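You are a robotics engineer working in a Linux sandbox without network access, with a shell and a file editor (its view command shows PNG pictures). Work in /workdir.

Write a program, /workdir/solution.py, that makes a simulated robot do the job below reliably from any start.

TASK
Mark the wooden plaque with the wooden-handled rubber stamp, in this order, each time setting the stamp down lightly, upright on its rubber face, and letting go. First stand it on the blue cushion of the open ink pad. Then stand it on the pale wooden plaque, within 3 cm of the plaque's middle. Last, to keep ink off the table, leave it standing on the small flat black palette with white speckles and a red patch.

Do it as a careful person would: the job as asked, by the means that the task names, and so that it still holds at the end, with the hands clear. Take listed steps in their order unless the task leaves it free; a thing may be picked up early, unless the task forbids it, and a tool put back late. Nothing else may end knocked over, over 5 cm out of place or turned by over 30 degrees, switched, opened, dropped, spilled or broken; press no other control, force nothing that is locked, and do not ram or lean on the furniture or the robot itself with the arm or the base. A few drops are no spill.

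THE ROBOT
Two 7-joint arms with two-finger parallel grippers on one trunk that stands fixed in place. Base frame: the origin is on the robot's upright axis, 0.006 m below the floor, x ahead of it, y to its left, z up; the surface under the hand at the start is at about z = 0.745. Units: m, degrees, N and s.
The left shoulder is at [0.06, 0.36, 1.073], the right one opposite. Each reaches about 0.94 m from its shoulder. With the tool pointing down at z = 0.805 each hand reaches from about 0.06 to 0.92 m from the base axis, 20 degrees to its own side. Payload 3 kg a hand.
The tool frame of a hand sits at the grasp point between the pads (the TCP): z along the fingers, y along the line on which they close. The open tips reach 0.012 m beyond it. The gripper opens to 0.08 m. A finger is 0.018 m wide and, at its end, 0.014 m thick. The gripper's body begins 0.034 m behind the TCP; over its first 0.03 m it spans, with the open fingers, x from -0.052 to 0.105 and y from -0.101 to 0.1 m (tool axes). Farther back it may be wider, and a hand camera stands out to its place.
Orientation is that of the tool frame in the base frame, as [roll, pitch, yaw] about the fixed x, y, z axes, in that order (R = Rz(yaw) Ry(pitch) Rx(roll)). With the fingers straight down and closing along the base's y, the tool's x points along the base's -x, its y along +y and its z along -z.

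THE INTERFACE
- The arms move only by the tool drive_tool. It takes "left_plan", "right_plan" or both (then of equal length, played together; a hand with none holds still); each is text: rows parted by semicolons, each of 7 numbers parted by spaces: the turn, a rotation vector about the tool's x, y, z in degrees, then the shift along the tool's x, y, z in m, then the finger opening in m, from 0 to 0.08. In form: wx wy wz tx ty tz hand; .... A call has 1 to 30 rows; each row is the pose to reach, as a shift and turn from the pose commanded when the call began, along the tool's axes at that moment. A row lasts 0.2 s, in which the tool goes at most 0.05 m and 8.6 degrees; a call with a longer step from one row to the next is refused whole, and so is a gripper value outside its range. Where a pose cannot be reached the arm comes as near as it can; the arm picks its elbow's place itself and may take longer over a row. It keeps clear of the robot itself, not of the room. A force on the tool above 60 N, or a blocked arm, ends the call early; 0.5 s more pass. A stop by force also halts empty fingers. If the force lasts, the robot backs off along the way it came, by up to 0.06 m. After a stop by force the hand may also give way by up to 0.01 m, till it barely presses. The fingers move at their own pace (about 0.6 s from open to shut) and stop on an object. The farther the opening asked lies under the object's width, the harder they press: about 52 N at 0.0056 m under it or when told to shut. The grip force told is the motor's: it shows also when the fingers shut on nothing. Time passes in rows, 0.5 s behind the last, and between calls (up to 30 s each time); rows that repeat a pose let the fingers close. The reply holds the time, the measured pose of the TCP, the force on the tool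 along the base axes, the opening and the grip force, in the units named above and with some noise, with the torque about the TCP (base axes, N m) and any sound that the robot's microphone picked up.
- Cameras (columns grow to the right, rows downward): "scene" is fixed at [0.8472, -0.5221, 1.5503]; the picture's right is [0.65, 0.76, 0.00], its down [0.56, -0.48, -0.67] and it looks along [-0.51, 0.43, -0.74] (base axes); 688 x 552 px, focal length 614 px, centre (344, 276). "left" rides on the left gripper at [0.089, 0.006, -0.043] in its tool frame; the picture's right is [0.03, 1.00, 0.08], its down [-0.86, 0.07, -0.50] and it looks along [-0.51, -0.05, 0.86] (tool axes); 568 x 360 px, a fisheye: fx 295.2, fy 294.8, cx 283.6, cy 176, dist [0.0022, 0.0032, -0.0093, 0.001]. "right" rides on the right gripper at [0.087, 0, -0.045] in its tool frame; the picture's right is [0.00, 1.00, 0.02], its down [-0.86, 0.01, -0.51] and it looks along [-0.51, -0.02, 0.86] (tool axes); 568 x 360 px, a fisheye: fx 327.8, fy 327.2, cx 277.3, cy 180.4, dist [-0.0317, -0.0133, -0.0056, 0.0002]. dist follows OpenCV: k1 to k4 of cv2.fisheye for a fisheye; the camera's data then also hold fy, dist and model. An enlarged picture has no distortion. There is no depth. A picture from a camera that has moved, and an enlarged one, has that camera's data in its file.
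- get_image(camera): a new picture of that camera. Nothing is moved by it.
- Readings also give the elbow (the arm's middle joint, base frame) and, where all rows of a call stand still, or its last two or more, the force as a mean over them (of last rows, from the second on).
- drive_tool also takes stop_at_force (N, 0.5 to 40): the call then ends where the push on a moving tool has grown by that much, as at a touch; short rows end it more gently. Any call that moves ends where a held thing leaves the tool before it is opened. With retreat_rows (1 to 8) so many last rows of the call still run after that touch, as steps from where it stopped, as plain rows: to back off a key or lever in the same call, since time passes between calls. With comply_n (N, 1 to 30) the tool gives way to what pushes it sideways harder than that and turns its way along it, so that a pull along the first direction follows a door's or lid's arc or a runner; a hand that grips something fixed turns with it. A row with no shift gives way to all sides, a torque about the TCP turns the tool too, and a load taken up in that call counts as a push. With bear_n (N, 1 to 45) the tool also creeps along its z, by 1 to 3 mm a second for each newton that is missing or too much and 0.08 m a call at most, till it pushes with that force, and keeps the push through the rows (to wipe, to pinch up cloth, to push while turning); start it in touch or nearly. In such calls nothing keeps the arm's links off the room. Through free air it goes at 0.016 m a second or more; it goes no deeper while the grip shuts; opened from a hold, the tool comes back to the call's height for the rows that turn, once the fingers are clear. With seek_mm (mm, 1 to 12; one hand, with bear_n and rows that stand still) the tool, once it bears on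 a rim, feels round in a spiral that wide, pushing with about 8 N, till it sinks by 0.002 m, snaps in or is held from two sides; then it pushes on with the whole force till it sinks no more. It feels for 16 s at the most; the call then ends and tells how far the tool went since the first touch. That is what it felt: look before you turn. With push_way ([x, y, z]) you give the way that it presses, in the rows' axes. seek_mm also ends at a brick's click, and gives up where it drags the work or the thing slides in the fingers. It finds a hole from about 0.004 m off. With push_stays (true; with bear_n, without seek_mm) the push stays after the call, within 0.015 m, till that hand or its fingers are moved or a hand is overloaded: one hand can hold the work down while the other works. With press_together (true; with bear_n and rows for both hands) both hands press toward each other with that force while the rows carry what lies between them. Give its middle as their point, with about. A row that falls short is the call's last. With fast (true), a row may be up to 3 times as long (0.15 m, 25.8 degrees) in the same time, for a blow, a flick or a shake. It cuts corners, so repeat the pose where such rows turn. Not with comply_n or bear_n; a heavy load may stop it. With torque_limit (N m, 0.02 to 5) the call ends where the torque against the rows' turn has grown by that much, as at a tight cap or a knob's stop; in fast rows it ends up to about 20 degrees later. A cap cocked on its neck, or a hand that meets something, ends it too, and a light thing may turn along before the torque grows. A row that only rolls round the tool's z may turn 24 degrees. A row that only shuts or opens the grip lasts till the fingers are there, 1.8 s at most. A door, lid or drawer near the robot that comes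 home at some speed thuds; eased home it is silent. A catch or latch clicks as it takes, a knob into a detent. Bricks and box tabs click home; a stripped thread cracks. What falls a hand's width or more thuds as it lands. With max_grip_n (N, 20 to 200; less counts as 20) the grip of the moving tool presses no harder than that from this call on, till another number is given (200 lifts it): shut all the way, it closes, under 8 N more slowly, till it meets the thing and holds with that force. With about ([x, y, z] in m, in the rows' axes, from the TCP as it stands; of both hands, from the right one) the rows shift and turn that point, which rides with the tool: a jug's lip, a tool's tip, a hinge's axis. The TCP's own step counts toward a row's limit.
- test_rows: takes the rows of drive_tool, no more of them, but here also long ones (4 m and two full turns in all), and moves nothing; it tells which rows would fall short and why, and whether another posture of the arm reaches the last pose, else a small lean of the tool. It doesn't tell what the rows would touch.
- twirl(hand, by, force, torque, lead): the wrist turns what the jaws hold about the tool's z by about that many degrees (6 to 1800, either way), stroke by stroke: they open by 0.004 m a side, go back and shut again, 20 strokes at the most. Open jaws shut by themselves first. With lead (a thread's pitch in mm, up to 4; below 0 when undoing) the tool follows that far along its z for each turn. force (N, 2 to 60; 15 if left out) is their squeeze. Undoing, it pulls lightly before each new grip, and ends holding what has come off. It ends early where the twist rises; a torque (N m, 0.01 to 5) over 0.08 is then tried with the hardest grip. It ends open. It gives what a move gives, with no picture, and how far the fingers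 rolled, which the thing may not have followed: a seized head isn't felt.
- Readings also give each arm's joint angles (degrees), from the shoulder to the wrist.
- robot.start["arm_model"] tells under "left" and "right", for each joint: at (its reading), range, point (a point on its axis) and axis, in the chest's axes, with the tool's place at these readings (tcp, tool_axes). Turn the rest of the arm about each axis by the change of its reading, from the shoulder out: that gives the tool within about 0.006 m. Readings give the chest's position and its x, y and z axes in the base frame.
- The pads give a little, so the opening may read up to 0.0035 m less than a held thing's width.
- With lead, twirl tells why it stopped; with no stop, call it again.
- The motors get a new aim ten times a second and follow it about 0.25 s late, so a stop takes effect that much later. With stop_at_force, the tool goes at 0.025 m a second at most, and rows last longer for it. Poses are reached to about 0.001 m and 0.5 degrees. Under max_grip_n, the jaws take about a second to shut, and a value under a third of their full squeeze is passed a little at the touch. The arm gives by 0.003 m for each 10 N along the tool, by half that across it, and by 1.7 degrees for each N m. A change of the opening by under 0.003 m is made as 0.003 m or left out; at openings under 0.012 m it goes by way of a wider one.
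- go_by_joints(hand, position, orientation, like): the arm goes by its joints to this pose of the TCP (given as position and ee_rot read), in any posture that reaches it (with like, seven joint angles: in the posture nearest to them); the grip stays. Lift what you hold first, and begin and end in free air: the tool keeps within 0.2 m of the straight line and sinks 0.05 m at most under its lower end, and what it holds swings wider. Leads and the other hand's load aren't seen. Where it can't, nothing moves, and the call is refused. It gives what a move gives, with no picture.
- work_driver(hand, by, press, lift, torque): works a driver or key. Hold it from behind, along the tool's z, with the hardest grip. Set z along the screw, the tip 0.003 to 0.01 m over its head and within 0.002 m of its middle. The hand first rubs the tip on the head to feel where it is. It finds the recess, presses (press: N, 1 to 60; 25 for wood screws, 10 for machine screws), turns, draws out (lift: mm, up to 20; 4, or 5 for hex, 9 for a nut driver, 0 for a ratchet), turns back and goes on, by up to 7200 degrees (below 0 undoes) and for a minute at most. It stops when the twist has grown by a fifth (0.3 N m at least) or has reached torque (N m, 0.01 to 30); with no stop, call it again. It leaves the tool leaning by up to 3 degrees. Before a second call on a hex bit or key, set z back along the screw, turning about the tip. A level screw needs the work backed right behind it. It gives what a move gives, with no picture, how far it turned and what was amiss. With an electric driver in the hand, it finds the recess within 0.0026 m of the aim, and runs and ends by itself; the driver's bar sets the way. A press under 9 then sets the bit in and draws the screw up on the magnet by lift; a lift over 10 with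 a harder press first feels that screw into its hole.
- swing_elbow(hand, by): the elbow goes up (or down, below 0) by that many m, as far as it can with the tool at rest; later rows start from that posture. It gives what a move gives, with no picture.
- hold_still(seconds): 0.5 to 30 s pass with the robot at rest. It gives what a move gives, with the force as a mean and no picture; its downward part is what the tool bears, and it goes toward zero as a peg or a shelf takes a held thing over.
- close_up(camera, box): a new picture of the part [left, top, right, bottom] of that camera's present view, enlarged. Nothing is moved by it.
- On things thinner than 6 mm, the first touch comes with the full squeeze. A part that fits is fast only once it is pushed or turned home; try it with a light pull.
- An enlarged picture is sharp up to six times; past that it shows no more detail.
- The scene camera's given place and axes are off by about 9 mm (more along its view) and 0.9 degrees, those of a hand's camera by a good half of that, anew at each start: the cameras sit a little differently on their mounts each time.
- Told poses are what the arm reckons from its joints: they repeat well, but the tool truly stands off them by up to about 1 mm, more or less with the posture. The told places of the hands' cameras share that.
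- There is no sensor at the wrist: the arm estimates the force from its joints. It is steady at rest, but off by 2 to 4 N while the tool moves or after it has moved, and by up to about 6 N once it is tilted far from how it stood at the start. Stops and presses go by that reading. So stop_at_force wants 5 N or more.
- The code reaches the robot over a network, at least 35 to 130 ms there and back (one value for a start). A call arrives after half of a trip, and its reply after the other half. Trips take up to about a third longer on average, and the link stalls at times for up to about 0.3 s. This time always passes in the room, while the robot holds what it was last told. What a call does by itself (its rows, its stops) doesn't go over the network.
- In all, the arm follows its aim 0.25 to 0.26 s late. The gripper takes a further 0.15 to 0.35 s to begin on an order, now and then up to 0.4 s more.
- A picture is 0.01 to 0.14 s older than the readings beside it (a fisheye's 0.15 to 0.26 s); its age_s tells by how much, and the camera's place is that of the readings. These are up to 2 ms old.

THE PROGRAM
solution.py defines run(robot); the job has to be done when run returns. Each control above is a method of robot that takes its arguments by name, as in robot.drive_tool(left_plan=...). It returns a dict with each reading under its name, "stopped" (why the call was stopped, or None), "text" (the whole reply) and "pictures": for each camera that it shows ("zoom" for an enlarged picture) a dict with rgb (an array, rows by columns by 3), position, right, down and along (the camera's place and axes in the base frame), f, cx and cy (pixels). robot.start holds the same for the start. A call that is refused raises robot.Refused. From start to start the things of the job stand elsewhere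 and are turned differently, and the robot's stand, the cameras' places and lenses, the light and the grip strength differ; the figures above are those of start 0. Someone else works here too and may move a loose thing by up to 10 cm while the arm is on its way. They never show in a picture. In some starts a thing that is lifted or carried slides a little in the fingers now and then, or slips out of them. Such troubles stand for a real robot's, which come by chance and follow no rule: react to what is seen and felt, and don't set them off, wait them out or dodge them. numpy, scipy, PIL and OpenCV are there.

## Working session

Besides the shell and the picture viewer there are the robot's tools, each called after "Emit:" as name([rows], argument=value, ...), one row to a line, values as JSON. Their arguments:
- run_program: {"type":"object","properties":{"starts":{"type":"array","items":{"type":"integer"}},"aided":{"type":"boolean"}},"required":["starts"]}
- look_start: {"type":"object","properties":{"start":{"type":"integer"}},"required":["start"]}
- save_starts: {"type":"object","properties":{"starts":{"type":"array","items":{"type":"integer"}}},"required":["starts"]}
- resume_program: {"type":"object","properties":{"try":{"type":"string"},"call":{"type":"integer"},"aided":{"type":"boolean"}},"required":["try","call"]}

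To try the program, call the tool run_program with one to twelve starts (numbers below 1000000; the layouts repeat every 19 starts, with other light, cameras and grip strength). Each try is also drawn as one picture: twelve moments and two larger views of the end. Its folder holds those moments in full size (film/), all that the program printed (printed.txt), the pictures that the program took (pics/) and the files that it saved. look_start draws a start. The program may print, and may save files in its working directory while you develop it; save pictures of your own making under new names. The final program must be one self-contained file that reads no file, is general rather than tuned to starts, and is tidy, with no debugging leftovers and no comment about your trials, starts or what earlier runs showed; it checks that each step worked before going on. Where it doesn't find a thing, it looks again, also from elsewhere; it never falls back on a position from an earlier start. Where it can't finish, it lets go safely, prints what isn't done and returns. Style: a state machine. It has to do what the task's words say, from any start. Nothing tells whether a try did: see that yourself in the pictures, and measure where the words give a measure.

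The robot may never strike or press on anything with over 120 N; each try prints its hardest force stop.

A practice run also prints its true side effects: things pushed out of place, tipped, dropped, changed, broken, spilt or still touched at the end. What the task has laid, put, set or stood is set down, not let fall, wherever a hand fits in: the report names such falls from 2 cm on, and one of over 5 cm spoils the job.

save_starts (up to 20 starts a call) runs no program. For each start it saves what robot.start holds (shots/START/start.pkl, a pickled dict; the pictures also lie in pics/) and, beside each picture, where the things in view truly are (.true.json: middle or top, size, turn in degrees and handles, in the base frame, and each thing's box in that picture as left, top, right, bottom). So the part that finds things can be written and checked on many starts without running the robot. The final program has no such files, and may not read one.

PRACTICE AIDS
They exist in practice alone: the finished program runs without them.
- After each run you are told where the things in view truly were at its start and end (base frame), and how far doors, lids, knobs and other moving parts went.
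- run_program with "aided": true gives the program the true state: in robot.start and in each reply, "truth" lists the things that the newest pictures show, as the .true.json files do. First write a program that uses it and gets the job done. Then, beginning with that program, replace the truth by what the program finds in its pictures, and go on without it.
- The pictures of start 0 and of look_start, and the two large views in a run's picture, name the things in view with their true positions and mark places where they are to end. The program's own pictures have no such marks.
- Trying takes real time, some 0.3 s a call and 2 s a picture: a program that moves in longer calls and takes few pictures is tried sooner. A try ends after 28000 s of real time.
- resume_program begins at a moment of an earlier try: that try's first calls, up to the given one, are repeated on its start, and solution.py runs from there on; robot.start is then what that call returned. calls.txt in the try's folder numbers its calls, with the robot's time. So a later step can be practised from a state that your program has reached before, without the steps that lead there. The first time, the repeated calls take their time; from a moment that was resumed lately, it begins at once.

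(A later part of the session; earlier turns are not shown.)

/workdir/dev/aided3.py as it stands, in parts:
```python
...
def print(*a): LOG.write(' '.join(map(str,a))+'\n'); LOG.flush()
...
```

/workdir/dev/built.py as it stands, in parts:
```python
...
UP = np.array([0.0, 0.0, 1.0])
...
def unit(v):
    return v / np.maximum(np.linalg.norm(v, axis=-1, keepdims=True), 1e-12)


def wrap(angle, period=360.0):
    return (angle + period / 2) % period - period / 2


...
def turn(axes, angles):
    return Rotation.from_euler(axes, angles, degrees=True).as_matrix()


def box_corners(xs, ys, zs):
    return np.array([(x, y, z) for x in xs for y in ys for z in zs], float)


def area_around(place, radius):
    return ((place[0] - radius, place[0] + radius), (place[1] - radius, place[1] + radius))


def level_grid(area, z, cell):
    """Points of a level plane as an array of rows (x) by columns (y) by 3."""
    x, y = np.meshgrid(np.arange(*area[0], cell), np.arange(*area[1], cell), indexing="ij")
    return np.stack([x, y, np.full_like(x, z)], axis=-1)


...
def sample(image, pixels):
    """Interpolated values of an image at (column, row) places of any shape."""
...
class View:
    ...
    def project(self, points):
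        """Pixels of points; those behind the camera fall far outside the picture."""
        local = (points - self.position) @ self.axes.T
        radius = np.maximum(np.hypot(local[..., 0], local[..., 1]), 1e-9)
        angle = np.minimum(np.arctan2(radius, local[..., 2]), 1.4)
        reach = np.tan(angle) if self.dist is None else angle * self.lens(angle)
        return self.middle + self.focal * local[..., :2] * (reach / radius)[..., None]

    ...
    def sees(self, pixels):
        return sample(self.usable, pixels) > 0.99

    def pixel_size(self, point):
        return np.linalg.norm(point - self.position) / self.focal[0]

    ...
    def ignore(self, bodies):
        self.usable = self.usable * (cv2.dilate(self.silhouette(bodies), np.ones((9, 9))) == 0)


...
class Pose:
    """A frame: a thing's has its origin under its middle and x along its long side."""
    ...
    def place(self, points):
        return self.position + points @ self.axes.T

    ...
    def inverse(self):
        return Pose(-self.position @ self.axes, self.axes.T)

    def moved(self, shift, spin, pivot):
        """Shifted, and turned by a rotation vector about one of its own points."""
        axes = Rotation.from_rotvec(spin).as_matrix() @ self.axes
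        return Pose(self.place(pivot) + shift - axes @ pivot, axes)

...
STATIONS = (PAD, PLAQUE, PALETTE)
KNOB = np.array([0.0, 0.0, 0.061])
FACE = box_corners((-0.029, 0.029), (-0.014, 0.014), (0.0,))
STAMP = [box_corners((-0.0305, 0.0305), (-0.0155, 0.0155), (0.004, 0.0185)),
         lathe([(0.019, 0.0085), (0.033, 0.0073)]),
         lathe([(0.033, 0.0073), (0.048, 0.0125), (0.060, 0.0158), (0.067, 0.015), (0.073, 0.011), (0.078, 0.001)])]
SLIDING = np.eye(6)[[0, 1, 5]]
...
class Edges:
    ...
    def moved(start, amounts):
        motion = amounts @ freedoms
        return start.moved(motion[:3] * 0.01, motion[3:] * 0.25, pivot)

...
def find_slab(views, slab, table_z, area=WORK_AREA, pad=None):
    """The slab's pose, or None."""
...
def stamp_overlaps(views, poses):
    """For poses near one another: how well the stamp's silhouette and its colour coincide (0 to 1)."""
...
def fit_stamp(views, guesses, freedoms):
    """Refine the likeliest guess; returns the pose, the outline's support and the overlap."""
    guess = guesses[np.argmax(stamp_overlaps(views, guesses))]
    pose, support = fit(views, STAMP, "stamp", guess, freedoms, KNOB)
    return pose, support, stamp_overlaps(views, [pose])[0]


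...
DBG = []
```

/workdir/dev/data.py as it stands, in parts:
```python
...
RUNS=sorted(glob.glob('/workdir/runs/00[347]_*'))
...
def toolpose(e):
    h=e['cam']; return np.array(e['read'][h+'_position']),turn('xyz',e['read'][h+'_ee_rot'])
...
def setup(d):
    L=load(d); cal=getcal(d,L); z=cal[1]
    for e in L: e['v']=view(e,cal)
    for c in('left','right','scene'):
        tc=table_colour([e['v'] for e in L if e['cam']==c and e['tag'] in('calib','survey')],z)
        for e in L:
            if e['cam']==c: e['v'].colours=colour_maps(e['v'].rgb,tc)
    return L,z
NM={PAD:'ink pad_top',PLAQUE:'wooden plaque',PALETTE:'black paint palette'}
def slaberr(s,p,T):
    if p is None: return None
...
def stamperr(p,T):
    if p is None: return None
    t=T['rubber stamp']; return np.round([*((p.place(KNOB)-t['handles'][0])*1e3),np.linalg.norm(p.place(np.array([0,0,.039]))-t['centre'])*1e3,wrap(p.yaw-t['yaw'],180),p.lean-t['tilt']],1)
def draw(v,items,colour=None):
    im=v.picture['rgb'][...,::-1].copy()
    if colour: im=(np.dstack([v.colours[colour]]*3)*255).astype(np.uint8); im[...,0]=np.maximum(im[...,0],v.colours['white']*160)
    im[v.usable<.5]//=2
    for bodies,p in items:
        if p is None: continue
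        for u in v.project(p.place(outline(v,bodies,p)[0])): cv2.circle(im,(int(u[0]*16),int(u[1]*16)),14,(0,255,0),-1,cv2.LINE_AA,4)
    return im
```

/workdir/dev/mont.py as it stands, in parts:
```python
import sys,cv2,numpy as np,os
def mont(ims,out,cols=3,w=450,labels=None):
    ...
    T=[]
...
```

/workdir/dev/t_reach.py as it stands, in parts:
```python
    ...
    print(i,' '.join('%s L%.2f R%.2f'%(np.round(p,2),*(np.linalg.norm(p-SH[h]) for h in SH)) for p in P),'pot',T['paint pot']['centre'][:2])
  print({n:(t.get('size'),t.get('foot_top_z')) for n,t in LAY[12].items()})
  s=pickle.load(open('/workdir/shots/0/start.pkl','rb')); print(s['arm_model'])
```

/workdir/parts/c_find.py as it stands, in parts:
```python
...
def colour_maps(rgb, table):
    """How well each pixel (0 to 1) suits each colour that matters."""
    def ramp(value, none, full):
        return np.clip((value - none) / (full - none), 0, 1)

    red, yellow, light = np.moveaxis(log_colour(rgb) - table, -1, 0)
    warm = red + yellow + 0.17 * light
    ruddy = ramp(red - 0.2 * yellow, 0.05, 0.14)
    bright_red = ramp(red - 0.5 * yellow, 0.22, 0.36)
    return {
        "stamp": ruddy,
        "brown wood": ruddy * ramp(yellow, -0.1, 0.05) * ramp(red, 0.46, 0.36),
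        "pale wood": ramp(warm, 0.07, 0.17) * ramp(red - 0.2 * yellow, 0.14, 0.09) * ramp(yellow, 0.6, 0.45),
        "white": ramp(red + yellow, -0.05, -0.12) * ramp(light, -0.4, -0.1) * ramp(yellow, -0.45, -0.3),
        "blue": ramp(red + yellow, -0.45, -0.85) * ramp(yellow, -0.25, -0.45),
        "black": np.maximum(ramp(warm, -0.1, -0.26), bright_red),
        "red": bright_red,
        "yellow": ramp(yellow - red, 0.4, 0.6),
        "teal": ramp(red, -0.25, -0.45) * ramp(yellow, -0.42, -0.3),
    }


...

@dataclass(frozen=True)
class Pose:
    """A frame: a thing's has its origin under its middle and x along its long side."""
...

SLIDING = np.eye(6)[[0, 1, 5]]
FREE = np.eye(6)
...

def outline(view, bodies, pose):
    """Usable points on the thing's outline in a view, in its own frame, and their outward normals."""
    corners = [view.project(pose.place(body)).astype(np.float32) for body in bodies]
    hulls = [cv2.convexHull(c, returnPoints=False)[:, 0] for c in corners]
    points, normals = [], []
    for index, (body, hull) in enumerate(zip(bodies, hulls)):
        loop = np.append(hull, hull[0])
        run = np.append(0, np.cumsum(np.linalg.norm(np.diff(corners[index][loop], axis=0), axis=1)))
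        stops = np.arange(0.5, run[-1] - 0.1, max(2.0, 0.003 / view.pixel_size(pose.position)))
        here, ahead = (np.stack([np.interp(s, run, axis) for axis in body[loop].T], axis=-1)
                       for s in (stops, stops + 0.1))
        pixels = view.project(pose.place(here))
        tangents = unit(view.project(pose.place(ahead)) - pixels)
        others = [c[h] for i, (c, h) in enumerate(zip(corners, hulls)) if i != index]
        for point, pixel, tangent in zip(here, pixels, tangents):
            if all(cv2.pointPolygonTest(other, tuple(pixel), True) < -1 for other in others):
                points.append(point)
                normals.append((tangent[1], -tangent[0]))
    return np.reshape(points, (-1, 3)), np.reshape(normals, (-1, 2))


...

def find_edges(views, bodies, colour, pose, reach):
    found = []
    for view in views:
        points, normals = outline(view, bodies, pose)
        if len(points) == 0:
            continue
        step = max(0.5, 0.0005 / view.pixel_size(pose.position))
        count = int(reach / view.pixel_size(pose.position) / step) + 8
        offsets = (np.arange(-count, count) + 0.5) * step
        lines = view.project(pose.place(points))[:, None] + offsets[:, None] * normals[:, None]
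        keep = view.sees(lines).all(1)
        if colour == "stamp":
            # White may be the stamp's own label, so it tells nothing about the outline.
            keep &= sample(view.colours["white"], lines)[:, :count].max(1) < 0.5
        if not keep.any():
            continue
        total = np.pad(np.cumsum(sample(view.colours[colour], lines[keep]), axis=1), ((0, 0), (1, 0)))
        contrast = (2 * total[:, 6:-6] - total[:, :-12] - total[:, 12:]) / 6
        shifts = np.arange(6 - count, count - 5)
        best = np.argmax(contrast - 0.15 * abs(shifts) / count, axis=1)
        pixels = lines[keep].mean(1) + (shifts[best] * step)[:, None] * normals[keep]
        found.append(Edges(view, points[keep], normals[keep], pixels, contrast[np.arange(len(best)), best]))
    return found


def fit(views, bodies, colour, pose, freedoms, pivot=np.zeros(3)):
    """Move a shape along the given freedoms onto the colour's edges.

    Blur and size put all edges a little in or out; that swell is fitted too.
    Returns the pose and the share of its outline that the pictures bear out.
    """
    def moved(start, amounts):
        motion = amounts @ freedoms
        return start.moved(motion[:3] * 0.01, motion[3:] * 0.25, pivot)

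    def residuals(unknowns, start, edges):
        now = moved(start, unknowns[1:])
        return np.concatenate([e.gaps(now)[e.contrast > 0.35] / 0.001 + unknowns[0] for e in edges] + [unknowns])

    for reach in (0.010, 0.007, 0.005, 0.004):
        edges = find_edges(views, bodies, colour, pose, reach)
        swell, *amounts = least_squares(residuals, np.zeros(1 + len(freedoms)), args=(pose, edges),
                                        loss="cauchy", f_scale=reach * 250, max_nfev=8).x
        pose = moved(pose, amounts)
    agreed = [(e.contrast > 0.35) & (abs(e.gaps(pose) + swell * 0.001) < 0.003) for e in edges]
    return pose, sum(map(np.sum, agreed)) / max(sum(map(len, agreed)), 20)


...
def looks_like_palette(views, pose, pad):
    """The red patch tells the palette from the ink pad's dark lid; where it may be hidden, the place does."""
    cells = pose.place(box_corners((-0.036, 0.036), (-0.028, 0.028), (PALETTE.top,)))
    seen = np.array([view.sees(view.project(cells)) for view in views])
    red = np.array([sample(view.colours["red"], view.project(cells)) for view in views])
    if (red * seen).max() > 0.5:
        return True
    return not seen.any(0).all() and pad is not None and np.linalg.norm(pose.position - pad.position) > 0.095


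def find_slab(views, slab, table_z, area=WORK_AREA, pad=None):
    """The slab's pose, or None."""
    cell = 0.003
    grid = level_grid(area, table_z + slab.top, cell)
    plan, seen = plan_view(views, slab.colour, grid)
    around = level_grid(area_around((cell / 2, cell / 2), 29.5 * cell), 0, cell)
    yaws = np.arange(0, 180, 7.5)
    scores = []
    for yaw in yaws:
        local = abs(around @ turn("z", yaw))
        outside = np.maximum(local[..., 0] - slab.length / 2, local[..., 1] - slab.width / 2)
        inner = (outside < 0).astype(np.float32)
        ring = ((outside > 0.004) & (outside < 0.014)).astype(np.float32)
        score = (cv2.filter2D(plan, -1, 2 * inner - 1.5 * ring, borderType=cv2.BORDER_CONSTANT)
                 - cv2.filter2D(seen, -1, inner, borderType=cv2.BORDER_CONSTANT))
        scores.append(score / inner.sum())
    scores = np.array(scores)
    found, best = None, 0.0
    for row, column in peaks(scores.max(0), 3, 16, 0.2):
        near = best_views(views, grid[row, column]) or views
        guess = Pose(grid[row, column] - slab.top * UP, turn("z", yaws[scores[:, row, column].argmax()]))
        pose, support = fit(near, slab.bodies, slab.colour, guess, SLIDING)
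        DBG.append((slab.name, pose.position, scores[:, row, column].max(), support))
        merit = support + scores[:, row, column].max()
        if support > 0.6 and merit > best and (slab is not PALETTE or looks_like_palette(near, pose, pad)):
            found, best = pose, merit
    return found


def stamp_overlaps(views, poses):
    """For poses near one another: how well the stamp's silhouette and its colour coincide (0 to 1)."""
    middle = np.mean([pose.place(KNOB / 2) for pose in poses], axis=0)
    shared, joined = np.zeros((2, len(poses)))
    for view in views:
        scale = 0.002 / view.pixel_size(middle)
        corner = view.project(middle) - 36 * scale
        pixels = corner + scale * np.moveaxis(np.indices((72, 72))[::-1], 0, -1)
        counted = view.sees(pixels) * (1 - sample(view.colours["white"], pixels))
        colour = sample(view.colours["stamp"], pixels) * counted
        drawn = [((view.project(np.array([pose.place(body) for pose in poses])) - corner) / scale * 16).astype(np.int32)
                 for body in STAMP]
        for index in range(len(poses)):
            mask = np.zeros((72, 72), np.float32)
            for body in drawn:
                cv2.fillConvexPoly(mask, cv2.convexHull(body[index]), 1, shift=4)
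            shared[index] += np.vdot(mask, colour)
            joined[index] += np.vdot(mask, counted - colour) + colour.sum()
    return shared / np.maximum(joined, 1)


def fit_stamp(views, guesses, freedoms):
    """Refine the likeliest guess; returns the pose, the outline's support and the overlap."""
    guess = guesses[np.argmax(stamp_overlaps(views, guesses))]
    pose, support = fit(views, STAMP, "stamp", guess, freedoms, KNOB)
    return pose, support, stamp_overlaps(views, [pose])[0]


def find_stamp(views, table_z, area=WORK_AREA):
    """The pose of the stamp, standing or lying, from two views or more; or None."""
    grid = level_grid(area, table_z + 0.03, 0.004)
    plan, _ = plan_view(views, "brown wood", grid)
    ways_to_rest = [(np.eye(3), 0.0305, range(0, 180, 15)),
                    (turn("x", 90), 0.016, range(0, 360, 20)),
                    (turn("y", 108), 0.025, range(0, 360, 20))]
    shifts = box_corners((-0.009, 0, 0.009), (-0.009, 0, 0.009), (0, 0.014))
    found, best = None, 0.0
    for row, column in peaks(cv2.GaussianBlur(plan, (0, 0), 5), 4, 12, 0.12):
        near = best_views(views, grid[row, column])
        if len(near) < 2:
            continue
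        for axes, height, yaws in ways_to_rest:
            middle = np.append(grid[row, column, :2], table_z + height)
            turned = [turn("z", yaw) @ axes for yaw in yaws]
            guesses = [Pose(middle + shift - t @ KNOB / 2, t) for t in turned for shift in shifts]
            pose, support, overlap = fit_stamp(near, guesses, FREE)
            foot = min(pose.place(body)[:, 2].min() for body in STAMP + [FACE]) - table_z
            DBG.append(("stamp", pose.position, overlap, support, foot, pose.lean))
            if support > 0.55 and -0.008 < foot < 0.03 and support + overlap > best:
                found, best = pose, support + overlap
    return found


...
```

View /workdir/dev/v.png

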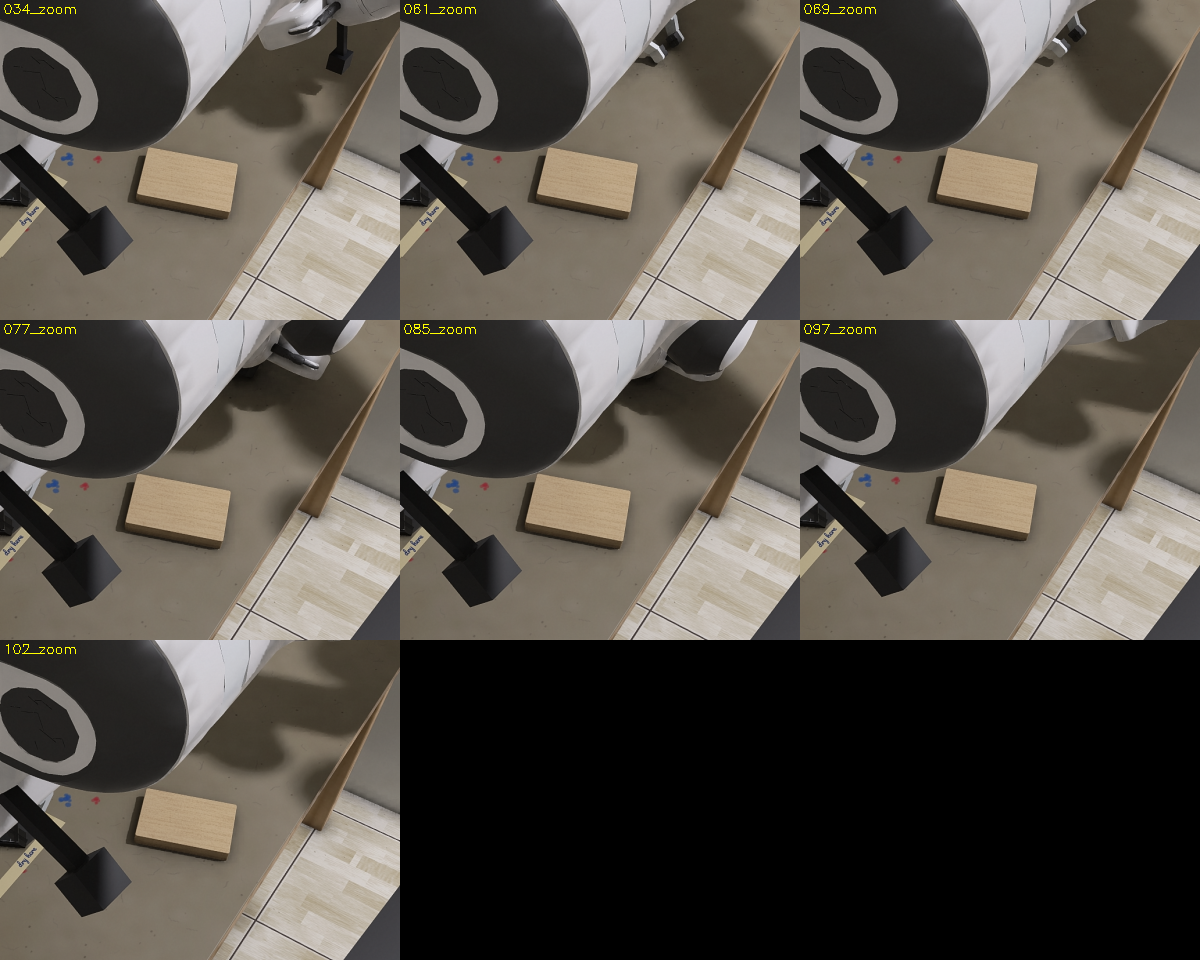

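```bash
cd /workdir && ls runs/007_start24; grep -h "commanded" runs/007_start24/log.txt | sed -E 's/.* q \[[^]]*\]//' | sort | uniq -c; grep -hE "^(carry|hover)" runs/007_*/log.txt | sed -E 's/.*err (\[[^]]*\]).*/\1/' | tr -s ' ' | tr '\n' ' '; cd dev; cat > t_held2.py <<'E'
from data import *
for d in RUNS:
    if '007' not in d and '003' not in d: continue
    L,z=setup(d); o=[]; k=0
    for e in L:
        if e['cam']=='scene' or e['zoom']: continue
        tool=Pose(*toolpose(e)); v=e['v']
        if e['tag']=='placed': k+=1
        if e['tag']=='hover': hv=v
        if e['tag']=='around':
            t=e['T']['rubber stamp']; st=Pose(np.array(t['handles'][0])-KNOB,turn('z',t['yaw'])); st=Pose(np.array([*st.position[:2],z+st.position[2]-L[11]['T']['rubber stamp']['foot_top_z'][0]]),st.axes)
            ex=[(tool.axes.T@(fit_stamp(vs,[st],SLIDING)[0].position-st.position))[0]*1e3 for vs in([hv],[v],[hv,v])]
            st=fit_stamp([hv,v],[st],SLIDING)[0]; held=tool.inverse()@st
        if e['tag']=='low':
            g=tool@held; A=np.arange(-40,41,2.5)
            ov=stamp_overlaps([v],[g.moved(np.zeros(3),tool.axes@np.radians([0,b,0]),KNOB) for b in A]); er=stamperr(g,e['T'])
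            v.ignore([g.place(b) for b in STAMP+[FACE]]); s=STATIONS[k]; t=e['T'][NM[s]]; S.DBG.clear()
            q=find_slab([v],s,z,area_around(np.array(t.get('top',t.get('centre'))),.2),Pose(np.array(e['T']['ink pad_top']['top']),np.eye(3)))
            o.append('x%.1f,%.1f,%.1f c%.0f y%.0f sw%.0f %.2f>%.2f %s %.2f/%.2f|'%(*ex,*er[3:5],A[ov.argmax()],ov[16],ov.max(),slaberr(s,q,e['T']),*(S.DBG[0][2:] if S.DBG else (0,0))))
    print(d[-11:].replace('start',''),*o)
E
echo; python t_held2.py
```

```text
calls.txt
film
film.png
log.pkl
log.txt
pics
printed.txt
solution.py
      1  stopped in row 10 (right hand): the held thing left the tool; the commanded pose is now the measured one ['stopped in row 10 (right hand): the held thing left the tool; the commanded pose is now the measured one']
      1  stopped in row 26 (left hand): the force on the tool changed by as much as was asked; the commanded pose now lies on the row's line, as far along as the tool got ["stopped in row 26 (left hand): the force on the tool changed by as much as was asked; the commanded pose now lies on the row's line, as far along as the tool got"]
      1  stopped in row 28 (right hand): the force on the tool changed by as much as was asked; the commanded pose now lies on the row's line, as far along as the tool got ["stopped in row 28 (right hand): the force on the tool changed by as much as was asked; the commanded pose now lies on the row's line, as far along as the tool got"]
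[ 0.2 1.4 -1.1 0.1 -0. ] [-1.2 -0.6 0.7 0.2 -0.3] [-0.6 -0.3 -1.1 0.1 -0. ] [-2.7 -0.5 1.7 -0.3 -0.1] [ 0.4 0. 0.4 -0.1 -0.2] [ 1.4 -0.7 -1.1 -0.3 0.1] [1.1 0.6 0. 0.2 0.1] [ 1.3 -0.5 -0.9 -0.2 0.2] [ 0.5 -0.1 0.4 0.1 0. ] [-2.3 0.9 1.7 -0.2 0.4] [-0.1 -0.3 0.4 0.2 -0.1] [-0.4 0.1 -1.3 0. -0.1] [-0.1 -0.1 0.9 0. 0.3] [-0.3 0. -0.2 0.2 -0. ] [-1. 0.2 -0.3 -0. -0. ] [ 0.3 0.1 1.9 0.1 -0. ] [-2.7 0.6 -2.2 0.2 -0.1] [ 0.7 -0.7 -1.8 -0. -0. ] [-1.3 0.3 -1.1 -0.2 -0.3] [ 0.4 0.3 0.4 0.1 -0.1] [-0.6 -0.1 -0.8 0. -0.1] [-0.8 -0.4 0.1 0.1 -0.1] [ 0.3 0.6 -0.8 -0. -0.2] [-0.3 0.8 1.3 0.4 0.1] [-0.4 -0.3 0.8 -0.1 0.1] [-0.5 0.5 0.5 0. -0.1] [ 0.4 -0.2 -0.2 -0.2 -0. ] [-0.8 0.1 2.6 -0.1 -0.2] [ 0.2 0. -0.4 0.1 -0.2] [ 0. -0.3 -0.9 -0.1 -0. ] [-0.5 0.5 -0.1 0.4 -0.1] [ 0.6 0.4 -0.3 -0.1 0.5] [-0.1 0.1 -0.2 -0. -0.1] [ 0.9 -0.4 -1. 0.3 -0.1] [ 0. -0.4 -0.4 0.1 -0. ] [ 1. -0.9 -0.3 -0.1 0.1] [-0.1 -0.6 1.3 0. 0.2] [ 1. 0.1 -0.9 -0.1 -0.1] [-0.3 0.2 0. -0.2 0. ] [ 22.8 397.6 1.7 30.3 0.1] [ 0.3 0. -0.7 0.2 -0.1] [ 2.4 0.7 -1.9 0.2 0.2] [ 0. -0.1 0.1 0.1 0.1] [ 1. -0.5 0.2 -0.3 0.3] [-1.6 -1.7 0.5 -0.1 -0. ] [-1. -0.6 2. 0.1 -0.2] [ 0.2 -0.1 0.1 0. 0.1] [ 25.7 155.9 3.1 12.1 0.3] [-0.2 0.3 0.7 0.1 -0. ] [ 0.1 1. -1.4 -0. -0. ] [0.2 0.5 0.1 0.1 0.1] [-0.6 -0.5 -0.9 -0.1 -0.1] [ 0.2 -1. 0.4 0.1 -0.2] [-0.4 -0.1 -0.2 -0.1 -0. ] [-1.7 -0.4 -0.5 -0.4 -0.3] [ 0.8 -0.7 0.8 -0.4 0.2] [-0.4 -0.1 -0.1 0.1 0.2] [-3.1 0.5 -0.4 0.1 0.1] [-0.3 0.3 -1.3 -0.4 -0.5] [-0.4 0.1 0.5 0. 0.1] [ 1.4 -0.2 -1.4 -0.1 -0.5] 
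003_12 x-0.1,2.8,0.2 c1 y2 sw0 0.80>0.80 [1.7 0.7] 0.49/1.00| x0.8,2.7,0.8 c2 y0 sw0 0.64>0.64 [2.7 0.5] 0.62/1.00| x-2.8,0.5,-2.4 c3 y-3 sw-2 0.63>0.63 [2.4 0. ] 0.56/1.00|
/003_3 x0.7,3.0,1.0 c13 y2 sw10 0.69>0.70 [ 1.4 -0.8] 0.41/1.00| x-0.4,2.5,0.1 c3 y1 sw-8 0.69>0.71 [ 1.2 -0.2] 0.58/1.00| x-0.3,1.9,-0.1 c22 y-3 sw10 0.61>0.62 [ 1.8 -0.5] 0.40/1.00|
/003_5 x-1.8,1.8,-0.3 c12 y0 sw12 0.68>0.71 [0.2 0. ] 0.34/1.00| x-0.8,-0.2,-0.9 c3 y-6 sw2 0.54>0.55 [ 2.  -0.6] 0.68/1.00| x-1.6,0.5,-0.9 c6 y-2 sw10 0.63>0.65 [ 0.2 -0.7] 0.51/0.97|
/007_0 x-2.7,0.3,-1.9 c6 y6 sw-18 0.71>0.83 [1.7 0.4] 0.43/1.00| x-2.0,1.3,-1.8 c6 y1 sw-8 0.63>0.69 [3.  0.5] 0.57/1.00| x-4.1,-0.1,-3.2 c3 y2 sw-12 0.55>0.56 [1.5 0.3] 0.51/0.99|
007_15 x-0.9,2.0,0.1 c2 y-0 sw-5 0.76>0.81 [ 1.2 -0.5] 0.47/1.00| x-1.0,0.6,-1.0 c1 y2 sw0 0.58>0.58 [ 1.7 -0.4] 0.64/1.00| x-1.3,3.5,-0.1 c2 y3 sw-12 0.60>0.61 [2.9 0.3] 0.75/0.53|
007_16 x-1.7,1.8,-1.2 c3 y3 sw-2 0.80>0.81 [ 1.5 -0.2] 0.52/0.96| x-1.1,1.2,-0.8 c7 y-10 sw-5 0.72>0.72 [0.8 0.4] 0.51/0.99| x-2.3,1.6,-1.9 c3 y-4 sw-5 0.71>0.71 [1.9 0.2] 0.56/0.97|
007_17 x-1.6,3.2,-1.3 c2 y4 sw-2 0.79>0.80 [ 1.2 -0.3] 0.50/1.00| x-0.5,1.5,-0.3 c2 y-0 sw-5 0.78>0.81 [2.2 0.6] 0.54/0.97| x-1.3,-0.1,-1.1 c2 y-2 sw-2 0.75>0.77 [ 0.5 -0.4] 0.47/0.96|
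007_18 x-1.6,1.8,-0.3 c2 y1 sw-2 0.88>0.90 [0.4 0.3] 0.45/0.99| x-2.1,-2.8,-2.1 c3 y3 sw-2 0.85>0.87 [1.9 0.1] 0.58/1.00| x-2.0,0.4,-1.3 c3 y0 sw-2 0.59>0.60 [2.1 0.6] 0.52/0.98|
007_22 x-2.0,1.2,-1.8 c3 y4 sw0 0.82>0.82 [ 1.6 -0.4] 0.53/0.97| x-1.5,0.3,-1.5 c3 y-0 sw-15 0.62>0.65 [2.9 0.4] 0.43/1.00| x-1.4,0.1,-0.9 c2 y-0 sw-2 0.75>0.77 [0.7 0. ] 0.48/0.97|
007_24 x-3.6,0.5,-1.1 c2 y-0 sw-2 0.82>0.85 [1.7 0.1] 0.45/1.00| x-3.5,-0.3,-3.2 c7 y5 sw-5 0.72>0.77 [ 2.2 -0. ] 0.58/1.00| x-2.9,-0.2,-2.3 c3 y-3 sw0 0.64>0.64 [ 1.2 -0.8] 0.53/1.00|
007_31 x-1.0,1.9,-0.5 c4 y6 sw-5 0.73>0.80 [1.  0.1] 0.48/0.99|
007_47 x0.2,2.9,0.5 c1 y2 sw-2 0.86>0.88 [1.1 0.3] 0.49/0.99| x-0.8,1.7,-0.4 c0 y-4 sw-10 0.72>0.74 [0.4 0.5] 0.56/1.00| x-0.8,2.9,-0.3 c1 y3 sw-10 0.71>0.75 [0.9 0.4] 0.44/0.99|
/007_6 x0.8,4.7,1.3 c1 y1 sw-2 0.82>0.85 [ 1.8 -0.7] 0.42/0.96| x1.0,2.5,0.2 c1 y-1 sw-5 0.70>0.72 [1.6 0.3] 0.58/0.99| x-0.3,2.5,0.6 c1 y3 sw-2 0.62>0.62 [1.8 0.4] 0.56/0.92|
```

```bash
cd /workdir/dev; cat > t_held3.py <<'E'
from data import *
ims=[]
for d in RUNS[::2]:
    L,z=setup(d)
    E=[e for e in L if e['tag']=='low']
    for e in (E[:1]+E[2:] if len(ims)%8 else E[1:]):
        v=e['v']; tool=Pose(*toolpose(e)); u=v.project(tool.place(np.array([0,0,.025]))).astype(int); u[1]=min(u[1],270); sl=np.s_[u[1]-90:u[1]+90,u[0]-130:u[0]+130]
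        ims+=[v.picture['rgb'][...,::-1][sl],(np.dstack([v.colours['white'],v.colours['stamp']*.7,v.colours['stamp']])*255).astype(np.uint8)[sl]]
mont(ims[:48],'v.png',8,190)
E
python t_held3.py
```

```text
(no output)
```

View /workdir/dev/v.png

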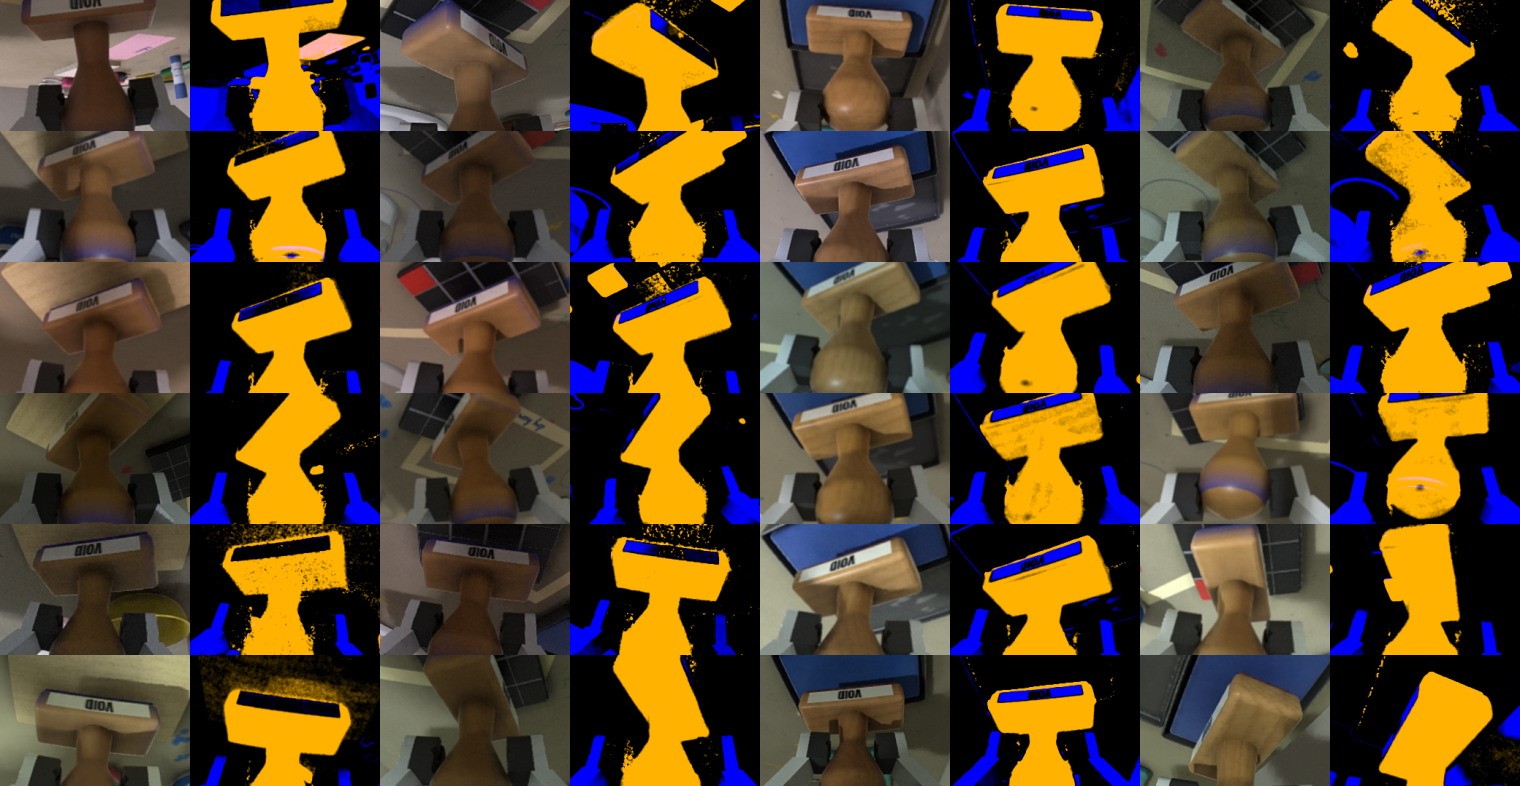

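```bash
cd /workdir && cp parts/c_find.py dev/c_find_old.txt && python - <<'E'
s=open('parts/c_find.py').read()
def rep(a,b):
    global s
    assert s.count(a)==1,(s.count(a),a); s=s.replace(a,b)
def sec(a,b,new):
    global s
    s=s[:s.index(a)]+new+s[s.index(b):]
rep('''        "white": ramp(red + yellow, -0.05, -0.12) * ramp(light, -0.4, -0.1) * ramp(yellow, -0.45, -0.3),\n''','')
sec('@dataclass(frozen=True)\nclass Slab','SLIDING =','''@dataclass(frozen=True, eq=False)
class Shape:
    """A thing as the cameras see it: convex bodies of one colour, perhaps with a label on one side."""
    name: str
    colour: str
    bodies: list
    label: np.ndarray = None

    @property
    def extent(self):
        """Half its length, half its width and its height."""
        return np.vstack(self.bodies).max(0)

    def shows_label(self, view, pose):
        return self.label is not None and pose.inverse().place(view.position)[1] < self.label[0, 1]


def block(length, width, bottom, top):
    return box_corners((-length / 2, length / 2), (-width / 2, width / 2), (bottom, top))


def lathe(profile):
    angles = np.linspace(0, 2 * np.pi, 18, endpoint=False)
    return np.array([(r * np.cos(a), r * np.sin(a), z) for z, r in profile for a in angles])


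PAD = Shape("ink pad", "blue", [block(0.102, 0.064, 0.012, 0.014)])
PLAQUE = Shape("plaque", "pale wood", [block(0.120, 0.084, 0.0, 0.016)])
PALETTE = Shape("palette", "black", [block(0.095, 0.072, 0.0, 0.0095)])
STATIONS = (PAD, PLAQUE, PALETTE)
STAMP = Shape("stamp", "ruddy",
              [block(0.061, 0.031, 0.004, 0.0185),
               lathe([(0.019, 0.0085), (0.033, 0.0073)]),
               lathe([(0.033, 0.0073), (0.048, 0.0125), (0.060, 0.0158), (0.067, 0.015),
                      (0.073, 0.011), (0.078, 0.001)])],
              label=box_corners((-0.024, 0.024), (-0.016,), (0.003, 0.017)))
KNOB = np.array([0.0, 0.0, 0.061])
RUBBER = block(0.058, 0.028, 0.0, 0.005)

''')
sec('def outline(','@dataclass\nclass Edges','''def trace(view, body, pose):
    """Points round a convex body's outline: in its own frame, in pixels, and their outward normals."""
    corners = view.project(pose.place(body)).astype(np.float32)
    hull = cv2.convexHull(corners, returnPoints=False)[:, 0]
    loop = np.append(hull, hull[0])
    run = np.append(0, np.cumsum(np.linalg.norm(np.diff(corners[loop], axis=0), axis=1)))
    stops = np.arange(0.5, run[-1] - 0.1, max(2.0, 0.003 / view.pixel_size(pose.position)))
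    here, ahead = (np.stack([np.interp(s, run, axis) for axis in body[loop].T], axis=-1)
                   for s in (stops, stops + 0.1))
    pixels = view.project(pose.place(here))
    return here, pixels, unit(view.project(pose.place(ahead)) - pixels)[:, ::-1] * (1, -1)


def outline(view, shape, pose):
    """Where the shape's colour should end in a view: points in its own frame, and normals."""
    label = [shape.label] if shape.shows_label(view, pose) else []
    hulls = [cv2.convexHull(view.project(pose.place(body)).astype(np.float32)) for body in shape.bodies + label]
    found = []
    for index, body in enumerate(shape.bodies):
        others = hulls[:index] + hulls[index + 1:]
        found += [(*point, *normal) for point, pixel, normal in zip(*trace(view, body, pose))
                  if all(cv2.pointPolygonTest(other, tuple(pixel), True) < -1 for other in others)]
    for patch in label:
        found += [(*point, *-normal) for point, _, normal in zip(*trace(view, patch, pose))
                  if point[2] > patch[:, 2].mean()]
    return np.hsplit(np.reshape(found, (-1, 5)), [3])


''')
rep('def find_edges(views, bodies, colour, pose, reach)','def find_edges(views, shape, pose, reach)')
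rep('outline(view, bodies, pose)\n        if len','outline(view, shape, pose)\n        if len')
sec('        if colour == "stamp":','        if not keep.any()','')
rep('view.colours[colour], lines[keep]','view.colours[shape.colour], lines[keep]')
rep('def fit(views, bodies, colour, pose,','def fit(views, shape, pose,')
rep('find_edges(views, bodies, colour, pose, reach)','find_edges(views, shape, pose, reach)')
rep('(PALETTE.top,)','PALETTE.extent[2:]')
rep('    cell = 0.003\n    grid = level_grid(area, table_z + slab.top, cell)','    cell, top = 0.003, slab.extent[2]\n    grid = level_grid(area, table_z + top, cell)')
rep('''        local = abs(around @ turn("z", yaw))
        outside = np.maximum(local[..., 0] - slab.length / 2, local[..., 1] - slab.width / 2)
''','''        outside = (abs(around @ turn("z", yaw)) - slab.extent)[..., :2].max(-1)
''')
rep('slab.top * UP','top * UP')
rep('fit(near, slab.bodies, slab.colour, guess','fit(near, slab, guess')
sec('def stamp_overlaps','def find_stamp','''def stamp_overlaps(views, poses):
    """For poses near one another: how well the stamp's silhouette and its colour coincide (0 to 1)."""
    middle = np.mean([pose.place(KNOB / 2) for pose in poses], axis=0)
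    parts = [np.array([pose.place(part) for pose in poses]) for part in [STAMP.label] + STAMP.bodies]
    shared, joined = np.zeros((2, len(poses)))
    for view in views:
        scale = 0.0017 / view.pixel_size(middle)
        corner = view.project(middle) - 36 * scale
        pixels = corner + scale * np.moveaxis(np.indices((72, 72))[::-1], 0, -1)
        seen = view.sees(pixels)
        colour = sample(view.colours[STAMP.colour], pixels) * seen
        drawn = [((view.project(part) - corner) / scale * 16).astype(np.int32) for part in parts]
        for index, (label, base, *handle) in enumerate(zip(*drawn)):
            mask = np.zeros((72, 72), np.float32)
            cv2.fillConvexPoly(mask, cv2.convexHull(base), 1, shift=4)
            if STAMP.shows_label(view, poses[index]):
                cv2.fillConvexPoly(mask, cv2.convexHull(label), 0, shift=4)
            for body in handle:
                cv2.fillConvexPoly(mask, cv2.convexHull(body), 1, shift=4)
            shared[index] += np.vdot(mask, colour)
            joined[index] += np.vdot(mask, seen - colour) + colour.sum()
    return shared / np.maximum(joined, 1)


def fit_stamp(views, guesses, freedoms):
    """Refine the likeliest guess, either way round; returns the pose, its support and its overlap."""
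    guesses = guesses + [guess @ Pose(np.zeros(3), turn("z", 180)) for guess in guesses]
    guess = guesses[np.argmax(stamp_overlaps(views, guesses))]
    pose, support = fit(views, STAMP, guess, freedoms, KNOB)
    return pose, support, stamp_overlaps(views, [pose])[0]


''')
rep('for body in STAMP + [FACE]','for body in STAMP.bodies + [RUBBER]')
rep('"stamp": ruddy','"ruddy": ruddy')
open('parts/c_find.py','w').write(s)
E
cd dev; sed -i "s/; im\[...,0\]=np.maximum(im\[...,0\],v.colours\['white'\]\*160)//" data.py; sed -i 's/STAMP+\[FACE\]/STAMP.bodies+[RUBBER]/' t_held.py t_held2.py
cat > t_track.py <<'E'
from data import *
rng=np.random.default_rng(0); R={}
for d in RUNS:
    L,z=setup(d); z0=L[11]['T']['rubber stamp']['foot_top_z'][0]
    for e in L:
        if e['tag'] in('hover','around','placed') and not e['zoom']:
            t=e['T']['rubber stamp']; zz=z+t['foot_top_z'][0]-z0
            g=Pose(np.array([*(np.array(t['centre'][:2])+rng.uniform(-.006,.006,2)),zz]),turn('z',t['yaw']+rng.uniform(-10,10)))
            gs=[g.moved(s,[0,0,a],KNOB) for s in box_corners((-.007,0,.007),(-.007,0,.007),(0,)) for a in(-.2,0,.2)]
            if e['tag']=='hover': hv=e['v']
            for tag,vs in [(e['tag'],[e['v']])]+([('joint',[hv,e['v']])] if e['tag']=='around' else []):
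                p,su,ov=fit_stamp(vs,gs,SLIDING); er=stamperr(p,e['T']); x=toolpose(e)[1].T@er[:3]
                R.setdefault(tag,[]).append([x[0],x[1],er[4],ov,su,abs(wrap(p.yaw-t['yaw']))>90])
for k,v in R.items():
    v=np.array(v); print(k,len(v),'mean',v.mean(0).round(2),'sd',v.std(0).round(2),'min',v.min(0).round(2),'max',v.max(0).round(2))
E
python t_track.py; python t_held2.py | sed -E 's/x[-0-9.,]+ //g; s/\[[^|]*\|/|/g'
```

```text
hover 71 mean [-0.67  0.04  0.23  0.85  0.96  0.25] sd [1.08 1.02 1.49 0.05 0.02 0.44] min [-3.29 -1.93 -5.4   0.71  0.89  0.  ] max [1.77 2.8  3.9  0.92 1.   1.  ]
around 71 mean [1.8  0.07 0.2  0.79 0.92 0.18] sd [1.21 1.03 1.44 0.06 0.06 0.39] min [-1.54 -1.83 -3.4   0.66  0.72  0.  ] max [4.4  2.39 8.3  0.87 0.99 1.  ]
joint 71 mean [0.15 0.03 0.11 0.83 0.94 0.13] sd [0.95 1.01 0.91 0.04 0.04 0.33] min [-1.96 -1.86 -1.5   0.73  0.77  0.  ] max [2.16 2.4  2.7  0.9  1.   1.  ]
placed 65 mean [-0.34 -0.02  0.2   0.81  0.94  0.32] sd [0.94 1.02 1.7  0.06 0.05 0.47] min [-2.49 -2.5  -5.2   0.57  0.72  0.  ] max [1.93 2.5  4.1  0.91 1.   1.  ]
003_12 c1 y1 sw2 0.83>0.86 | c2 y1 sw2 0.64>0.64 | c2 y-0 sw5 0.68>0.68 |
/003_3 c13 y0 sw22 0.51>0.63 | c3 y-1 sw12 0.68>0.77 | c22 y-3 sw10 0.61>0.61 |
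/003_5 c12 y0 sw20 0.55>0.70 | c3 y-1 sw0 0.61>0.61 | c6 y-1 sw10 0.64>0.71 |
/007_0 c6 y3 sw-8 0.80>0.87 | c6 y2 sw-5 0.72>0.80 | c2 y2 sw5 0.56>0.58 |
007_15 c2 y-0 sw-2 0.78>0.80 | c1 y-0 sw5 0.64>0.65 | c2 y0 sw5 0.61>0.64 |
007_16 c3 y1 sw2 0.83>0.84 | c7 y-9 sw0 0.77>0.77 | c2 y-1 sw2 0.72>0.73 |
007_17 c2 y2 sw0 0.82>0.82 | c2 y-1 sw0 0.88>0.88 | c2 y-2 sw0 0.81>0.81 |
007_18 c1 y0 sw-2 0.92>0.93 | c3 y1 sw0 0.90>0.90 | c2 y0 sw2 0.64>0.64 |
007_22 c2 y1 sw2 0.80>0.80 | c3 y-0 sw0 0.69>0.69 | c2 y-0 sw-2 0.81>0.81 |
007_24 c2 y-0 sw2 0.86>0.87 | c7 y7 sw-5 0.77>0.82 | c3 y-1 sw0 0.71>0.71 |
007_31 c4 y4 sw-5 0.81>0.86 |
007_47 c1 y-0 sw2 0.87>0.87 | c1 y-1 sw2 0.78>0.79 | c2 y0 sw-5 0.74>0.75 |
/007_6 c1 y1 sw-2 0.85>0.85 | c1 y-1 sw-5 0.67>0.69 | c1 y1 sw5 0.63>0.67 |
```

```bash
cd /workdir/dev; cat > t_held.py <<'E'
from data import *
R={}
for d in RUNS:
    L,z=setup(d); z0=L[11]['T']['rubber stamp']['foot_top_z'][0]; o=[]
    for e in L:
        if e['cam']=='scene' or e['zoom']: continue
        tool=Pose(*toolpose(e)); v=e['v']
        if e['tag']=='hover': hv=v
        if e['tag']=='around':
            t=e['T']['rubber stamp']; st=Pose(np.array([*t['centre'][:2],z+t['foot_top_z'][0]-z0]),turn('z',t['yaw'])); st=fit_stamp([hv,v],[st],SLIDING)[0]; held=tool.inverse()@st
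            held=Pose(held.position*[1,0,1],held.axes)
        if e['tag'] in('low','carry') and e['read'][e['cam']+'_opening']>.02 and e['T']['rubber stamp']['tilt']<30:
            g=tool@held
            gs=[g.moved(np.zeros(3),tool.axes[:,1]*np.radians(b)+g.axes[:,2]*np.radians(a),KNOB) for a in(-16,-8,0,8,16) for b in range(-32,33,4)]
            for nm,fr in dict(a=[[0,0,0,*tool.axes[:,1]],[0,0,0,*g.axes[:,2]]],b=[[0,0,0,*tool.axes[:,1]],[0,0,0,*g.axes[:,2]],[*g.axes[:,2]*.3,0,0,0]],c=[[0,0,0,*tool.axes[:,0]*.3],[0,0,0,*tool.axes[:,1]],[0,0,0,*g.axes[:,2]],[*g.axes[:,2]*.3,0,0,0]],d=[[0,0,0,*tool.axes[:,0]*.3],[0,0,0,*tool.axes[:,1]],[0,0,0,*g.axes[:,2]]]).items():
                p,su,ov=fit_stamp([v],gs,np.array(fr)); er=stamperr(p,e['T'])
                if ov>.4: R.setdefault((d[14:17],nm),[]).append([er[3],abs(er[4]),abs(er[5]),ov,su])
                if nm=='c' and e['tag']=='low': o.append('c%.0f y%.0f l%.0f(%d) %.2f/%.2f|'%(*er[3:5],p.lean,e['T']['rubber stamp']['tilt'],ov,su))
    if '004' not in d: print(d[-10:],*o)
for k,v in R.items():
    v=np.array(v); print(k,len(v),'mean',v.mean(0).round(2),'min',v.min(0).round(2)[3:],'max',v.max(0).round(2)[:3])
E
python t_held.py
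```

```text
03_start12 c2 y-0 l2(0) 0.87/0.97| c2 y-0 l2(0) 0.70/0.96| c3 y1 l2(0) 0.70/0.88|
003_start3 c3 y0 l2(0) 0.88/0.92| c3 y-0 l1(0) 0.79/0.97| c1 y-2 l2(0) 0.84/0.89|
003_start5 c2 y-0 l1(0) 0.88/1.00| c3 y1 l1(0) 0.59/0.80| c2 y-6 l3(1) 0.69/0.93|
007_start0 c3 y-1 l2(1) 0.86/1.00| c4 y1 l4(1) 0.78/0.93| c4 y0 l2(0) 0.61/0.96|
07_start15 c2 y-1 l1(1) 0.80/0.98| c3 y-1 l0(0) 0.66/0.98| c4 y-0 l1(0) 0.66/1.00|
07_start16 c5 y-1 l2(0) 0.87/0.98| c15 y0 l9(2) 0.78/0.94| c4 y0 l2(0) 0.76/0.89|
07_start17 c4 y-0 l1(0) 0.83/0.96| c6 y-0 l4(1) 0.83/0.98| c8 y-2 l6(0) 0.81/0.89|
07_start18 c3 y-0 l2(0) 0.93/0.95| c9 y-0 l7(0) 0.92/0.92| c2 y1 l3(0) 0.64/0.98|
07_start22 c3 y-0 l1(1) 0.83/0.94| c3 y-1 l2(1) 0.71/0.98| c5 y1 l1(0) 0.82/0.96|
07_start24 c5 y0 l7(0) 0.85/0.87| c5 y-0 l3(1) 0.85/0.97| c4 y0 l2(1) 0.70/0.94|
07_start31 c2 y-2 l4(0) 0.87/1.00|
07_start47 c2 y-0 l2(0) 0.89/0.98| c2 y0 l0(0) 0.79/0.94| c1 y0 l4(0) 0.76/0.98|
007_start6 c6 y-0 l4(0) 0.89/0.98| c2 y-2 l2(0) 0.68/0.92| c3 y0 l1(0) 0.67/0.88|
('003', 'a') 18 mean [8.26 3.52 7.97 0.7  0.69] min [0.58 0.39] max [25.2 17.1 22.1]
('003', 'b') 18 mean [3.74 1.79 1.81 0.77 0.86] min [0.59 0.3 ] max [14.2 13.2  9.2]
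('003', 'c') 18 mean [2.53 1.06 2.49 0.78 0.89] min [0.59 0.68] max [ 4.2  6.3 11.6]
('003', 'd') 18 mean [8.3  2.99 8.33 0.7  0.72] min [0.58 0.44] max [25.9 13.8 24. ]
('004', 'a') 56 mean [2.16 1.43 2.09 0.81 0.9 ] min [0.63 0.64] max [13.2  6.6 10.7]
('004', 'b') 56 mean [3.52 0.71 2.27 0.81 0.89] min [0.54 0.64] max [17.3  6.2 12.6]
('004', 'c') 56 mean [2.34 0.5  1.26 0.82 0.93] min [0.68 0.68] max [8.  2.  2.8]
('004', 'd') 56 mean [2.18 0.77 2.45 0.81 0.9 ] min [0.63 0.61] max [13.1  4.1 10.8]
('007', 'a') 56 mean [2.59 1.24 3.04 0.78 0.91] min [0.57 0.65] max [ 6.9  5.2 13.2]
('007', 'b') 56 mean [3.57 0.67 1.92 0.79 0.93] min [0.5  0.74] max [13.5  2.7 12.6]
('007', 'c') 56 mean [4.35 0.55 2.4  0.8  0.95] min [0.61 0.76] max [15.4  1.7  7.3]
('007', 'd') 56 mean [2.58 0.82 3.11 0.78 0.91] min [0.59 0.71] max [ 7.   4.3 10.2]
```

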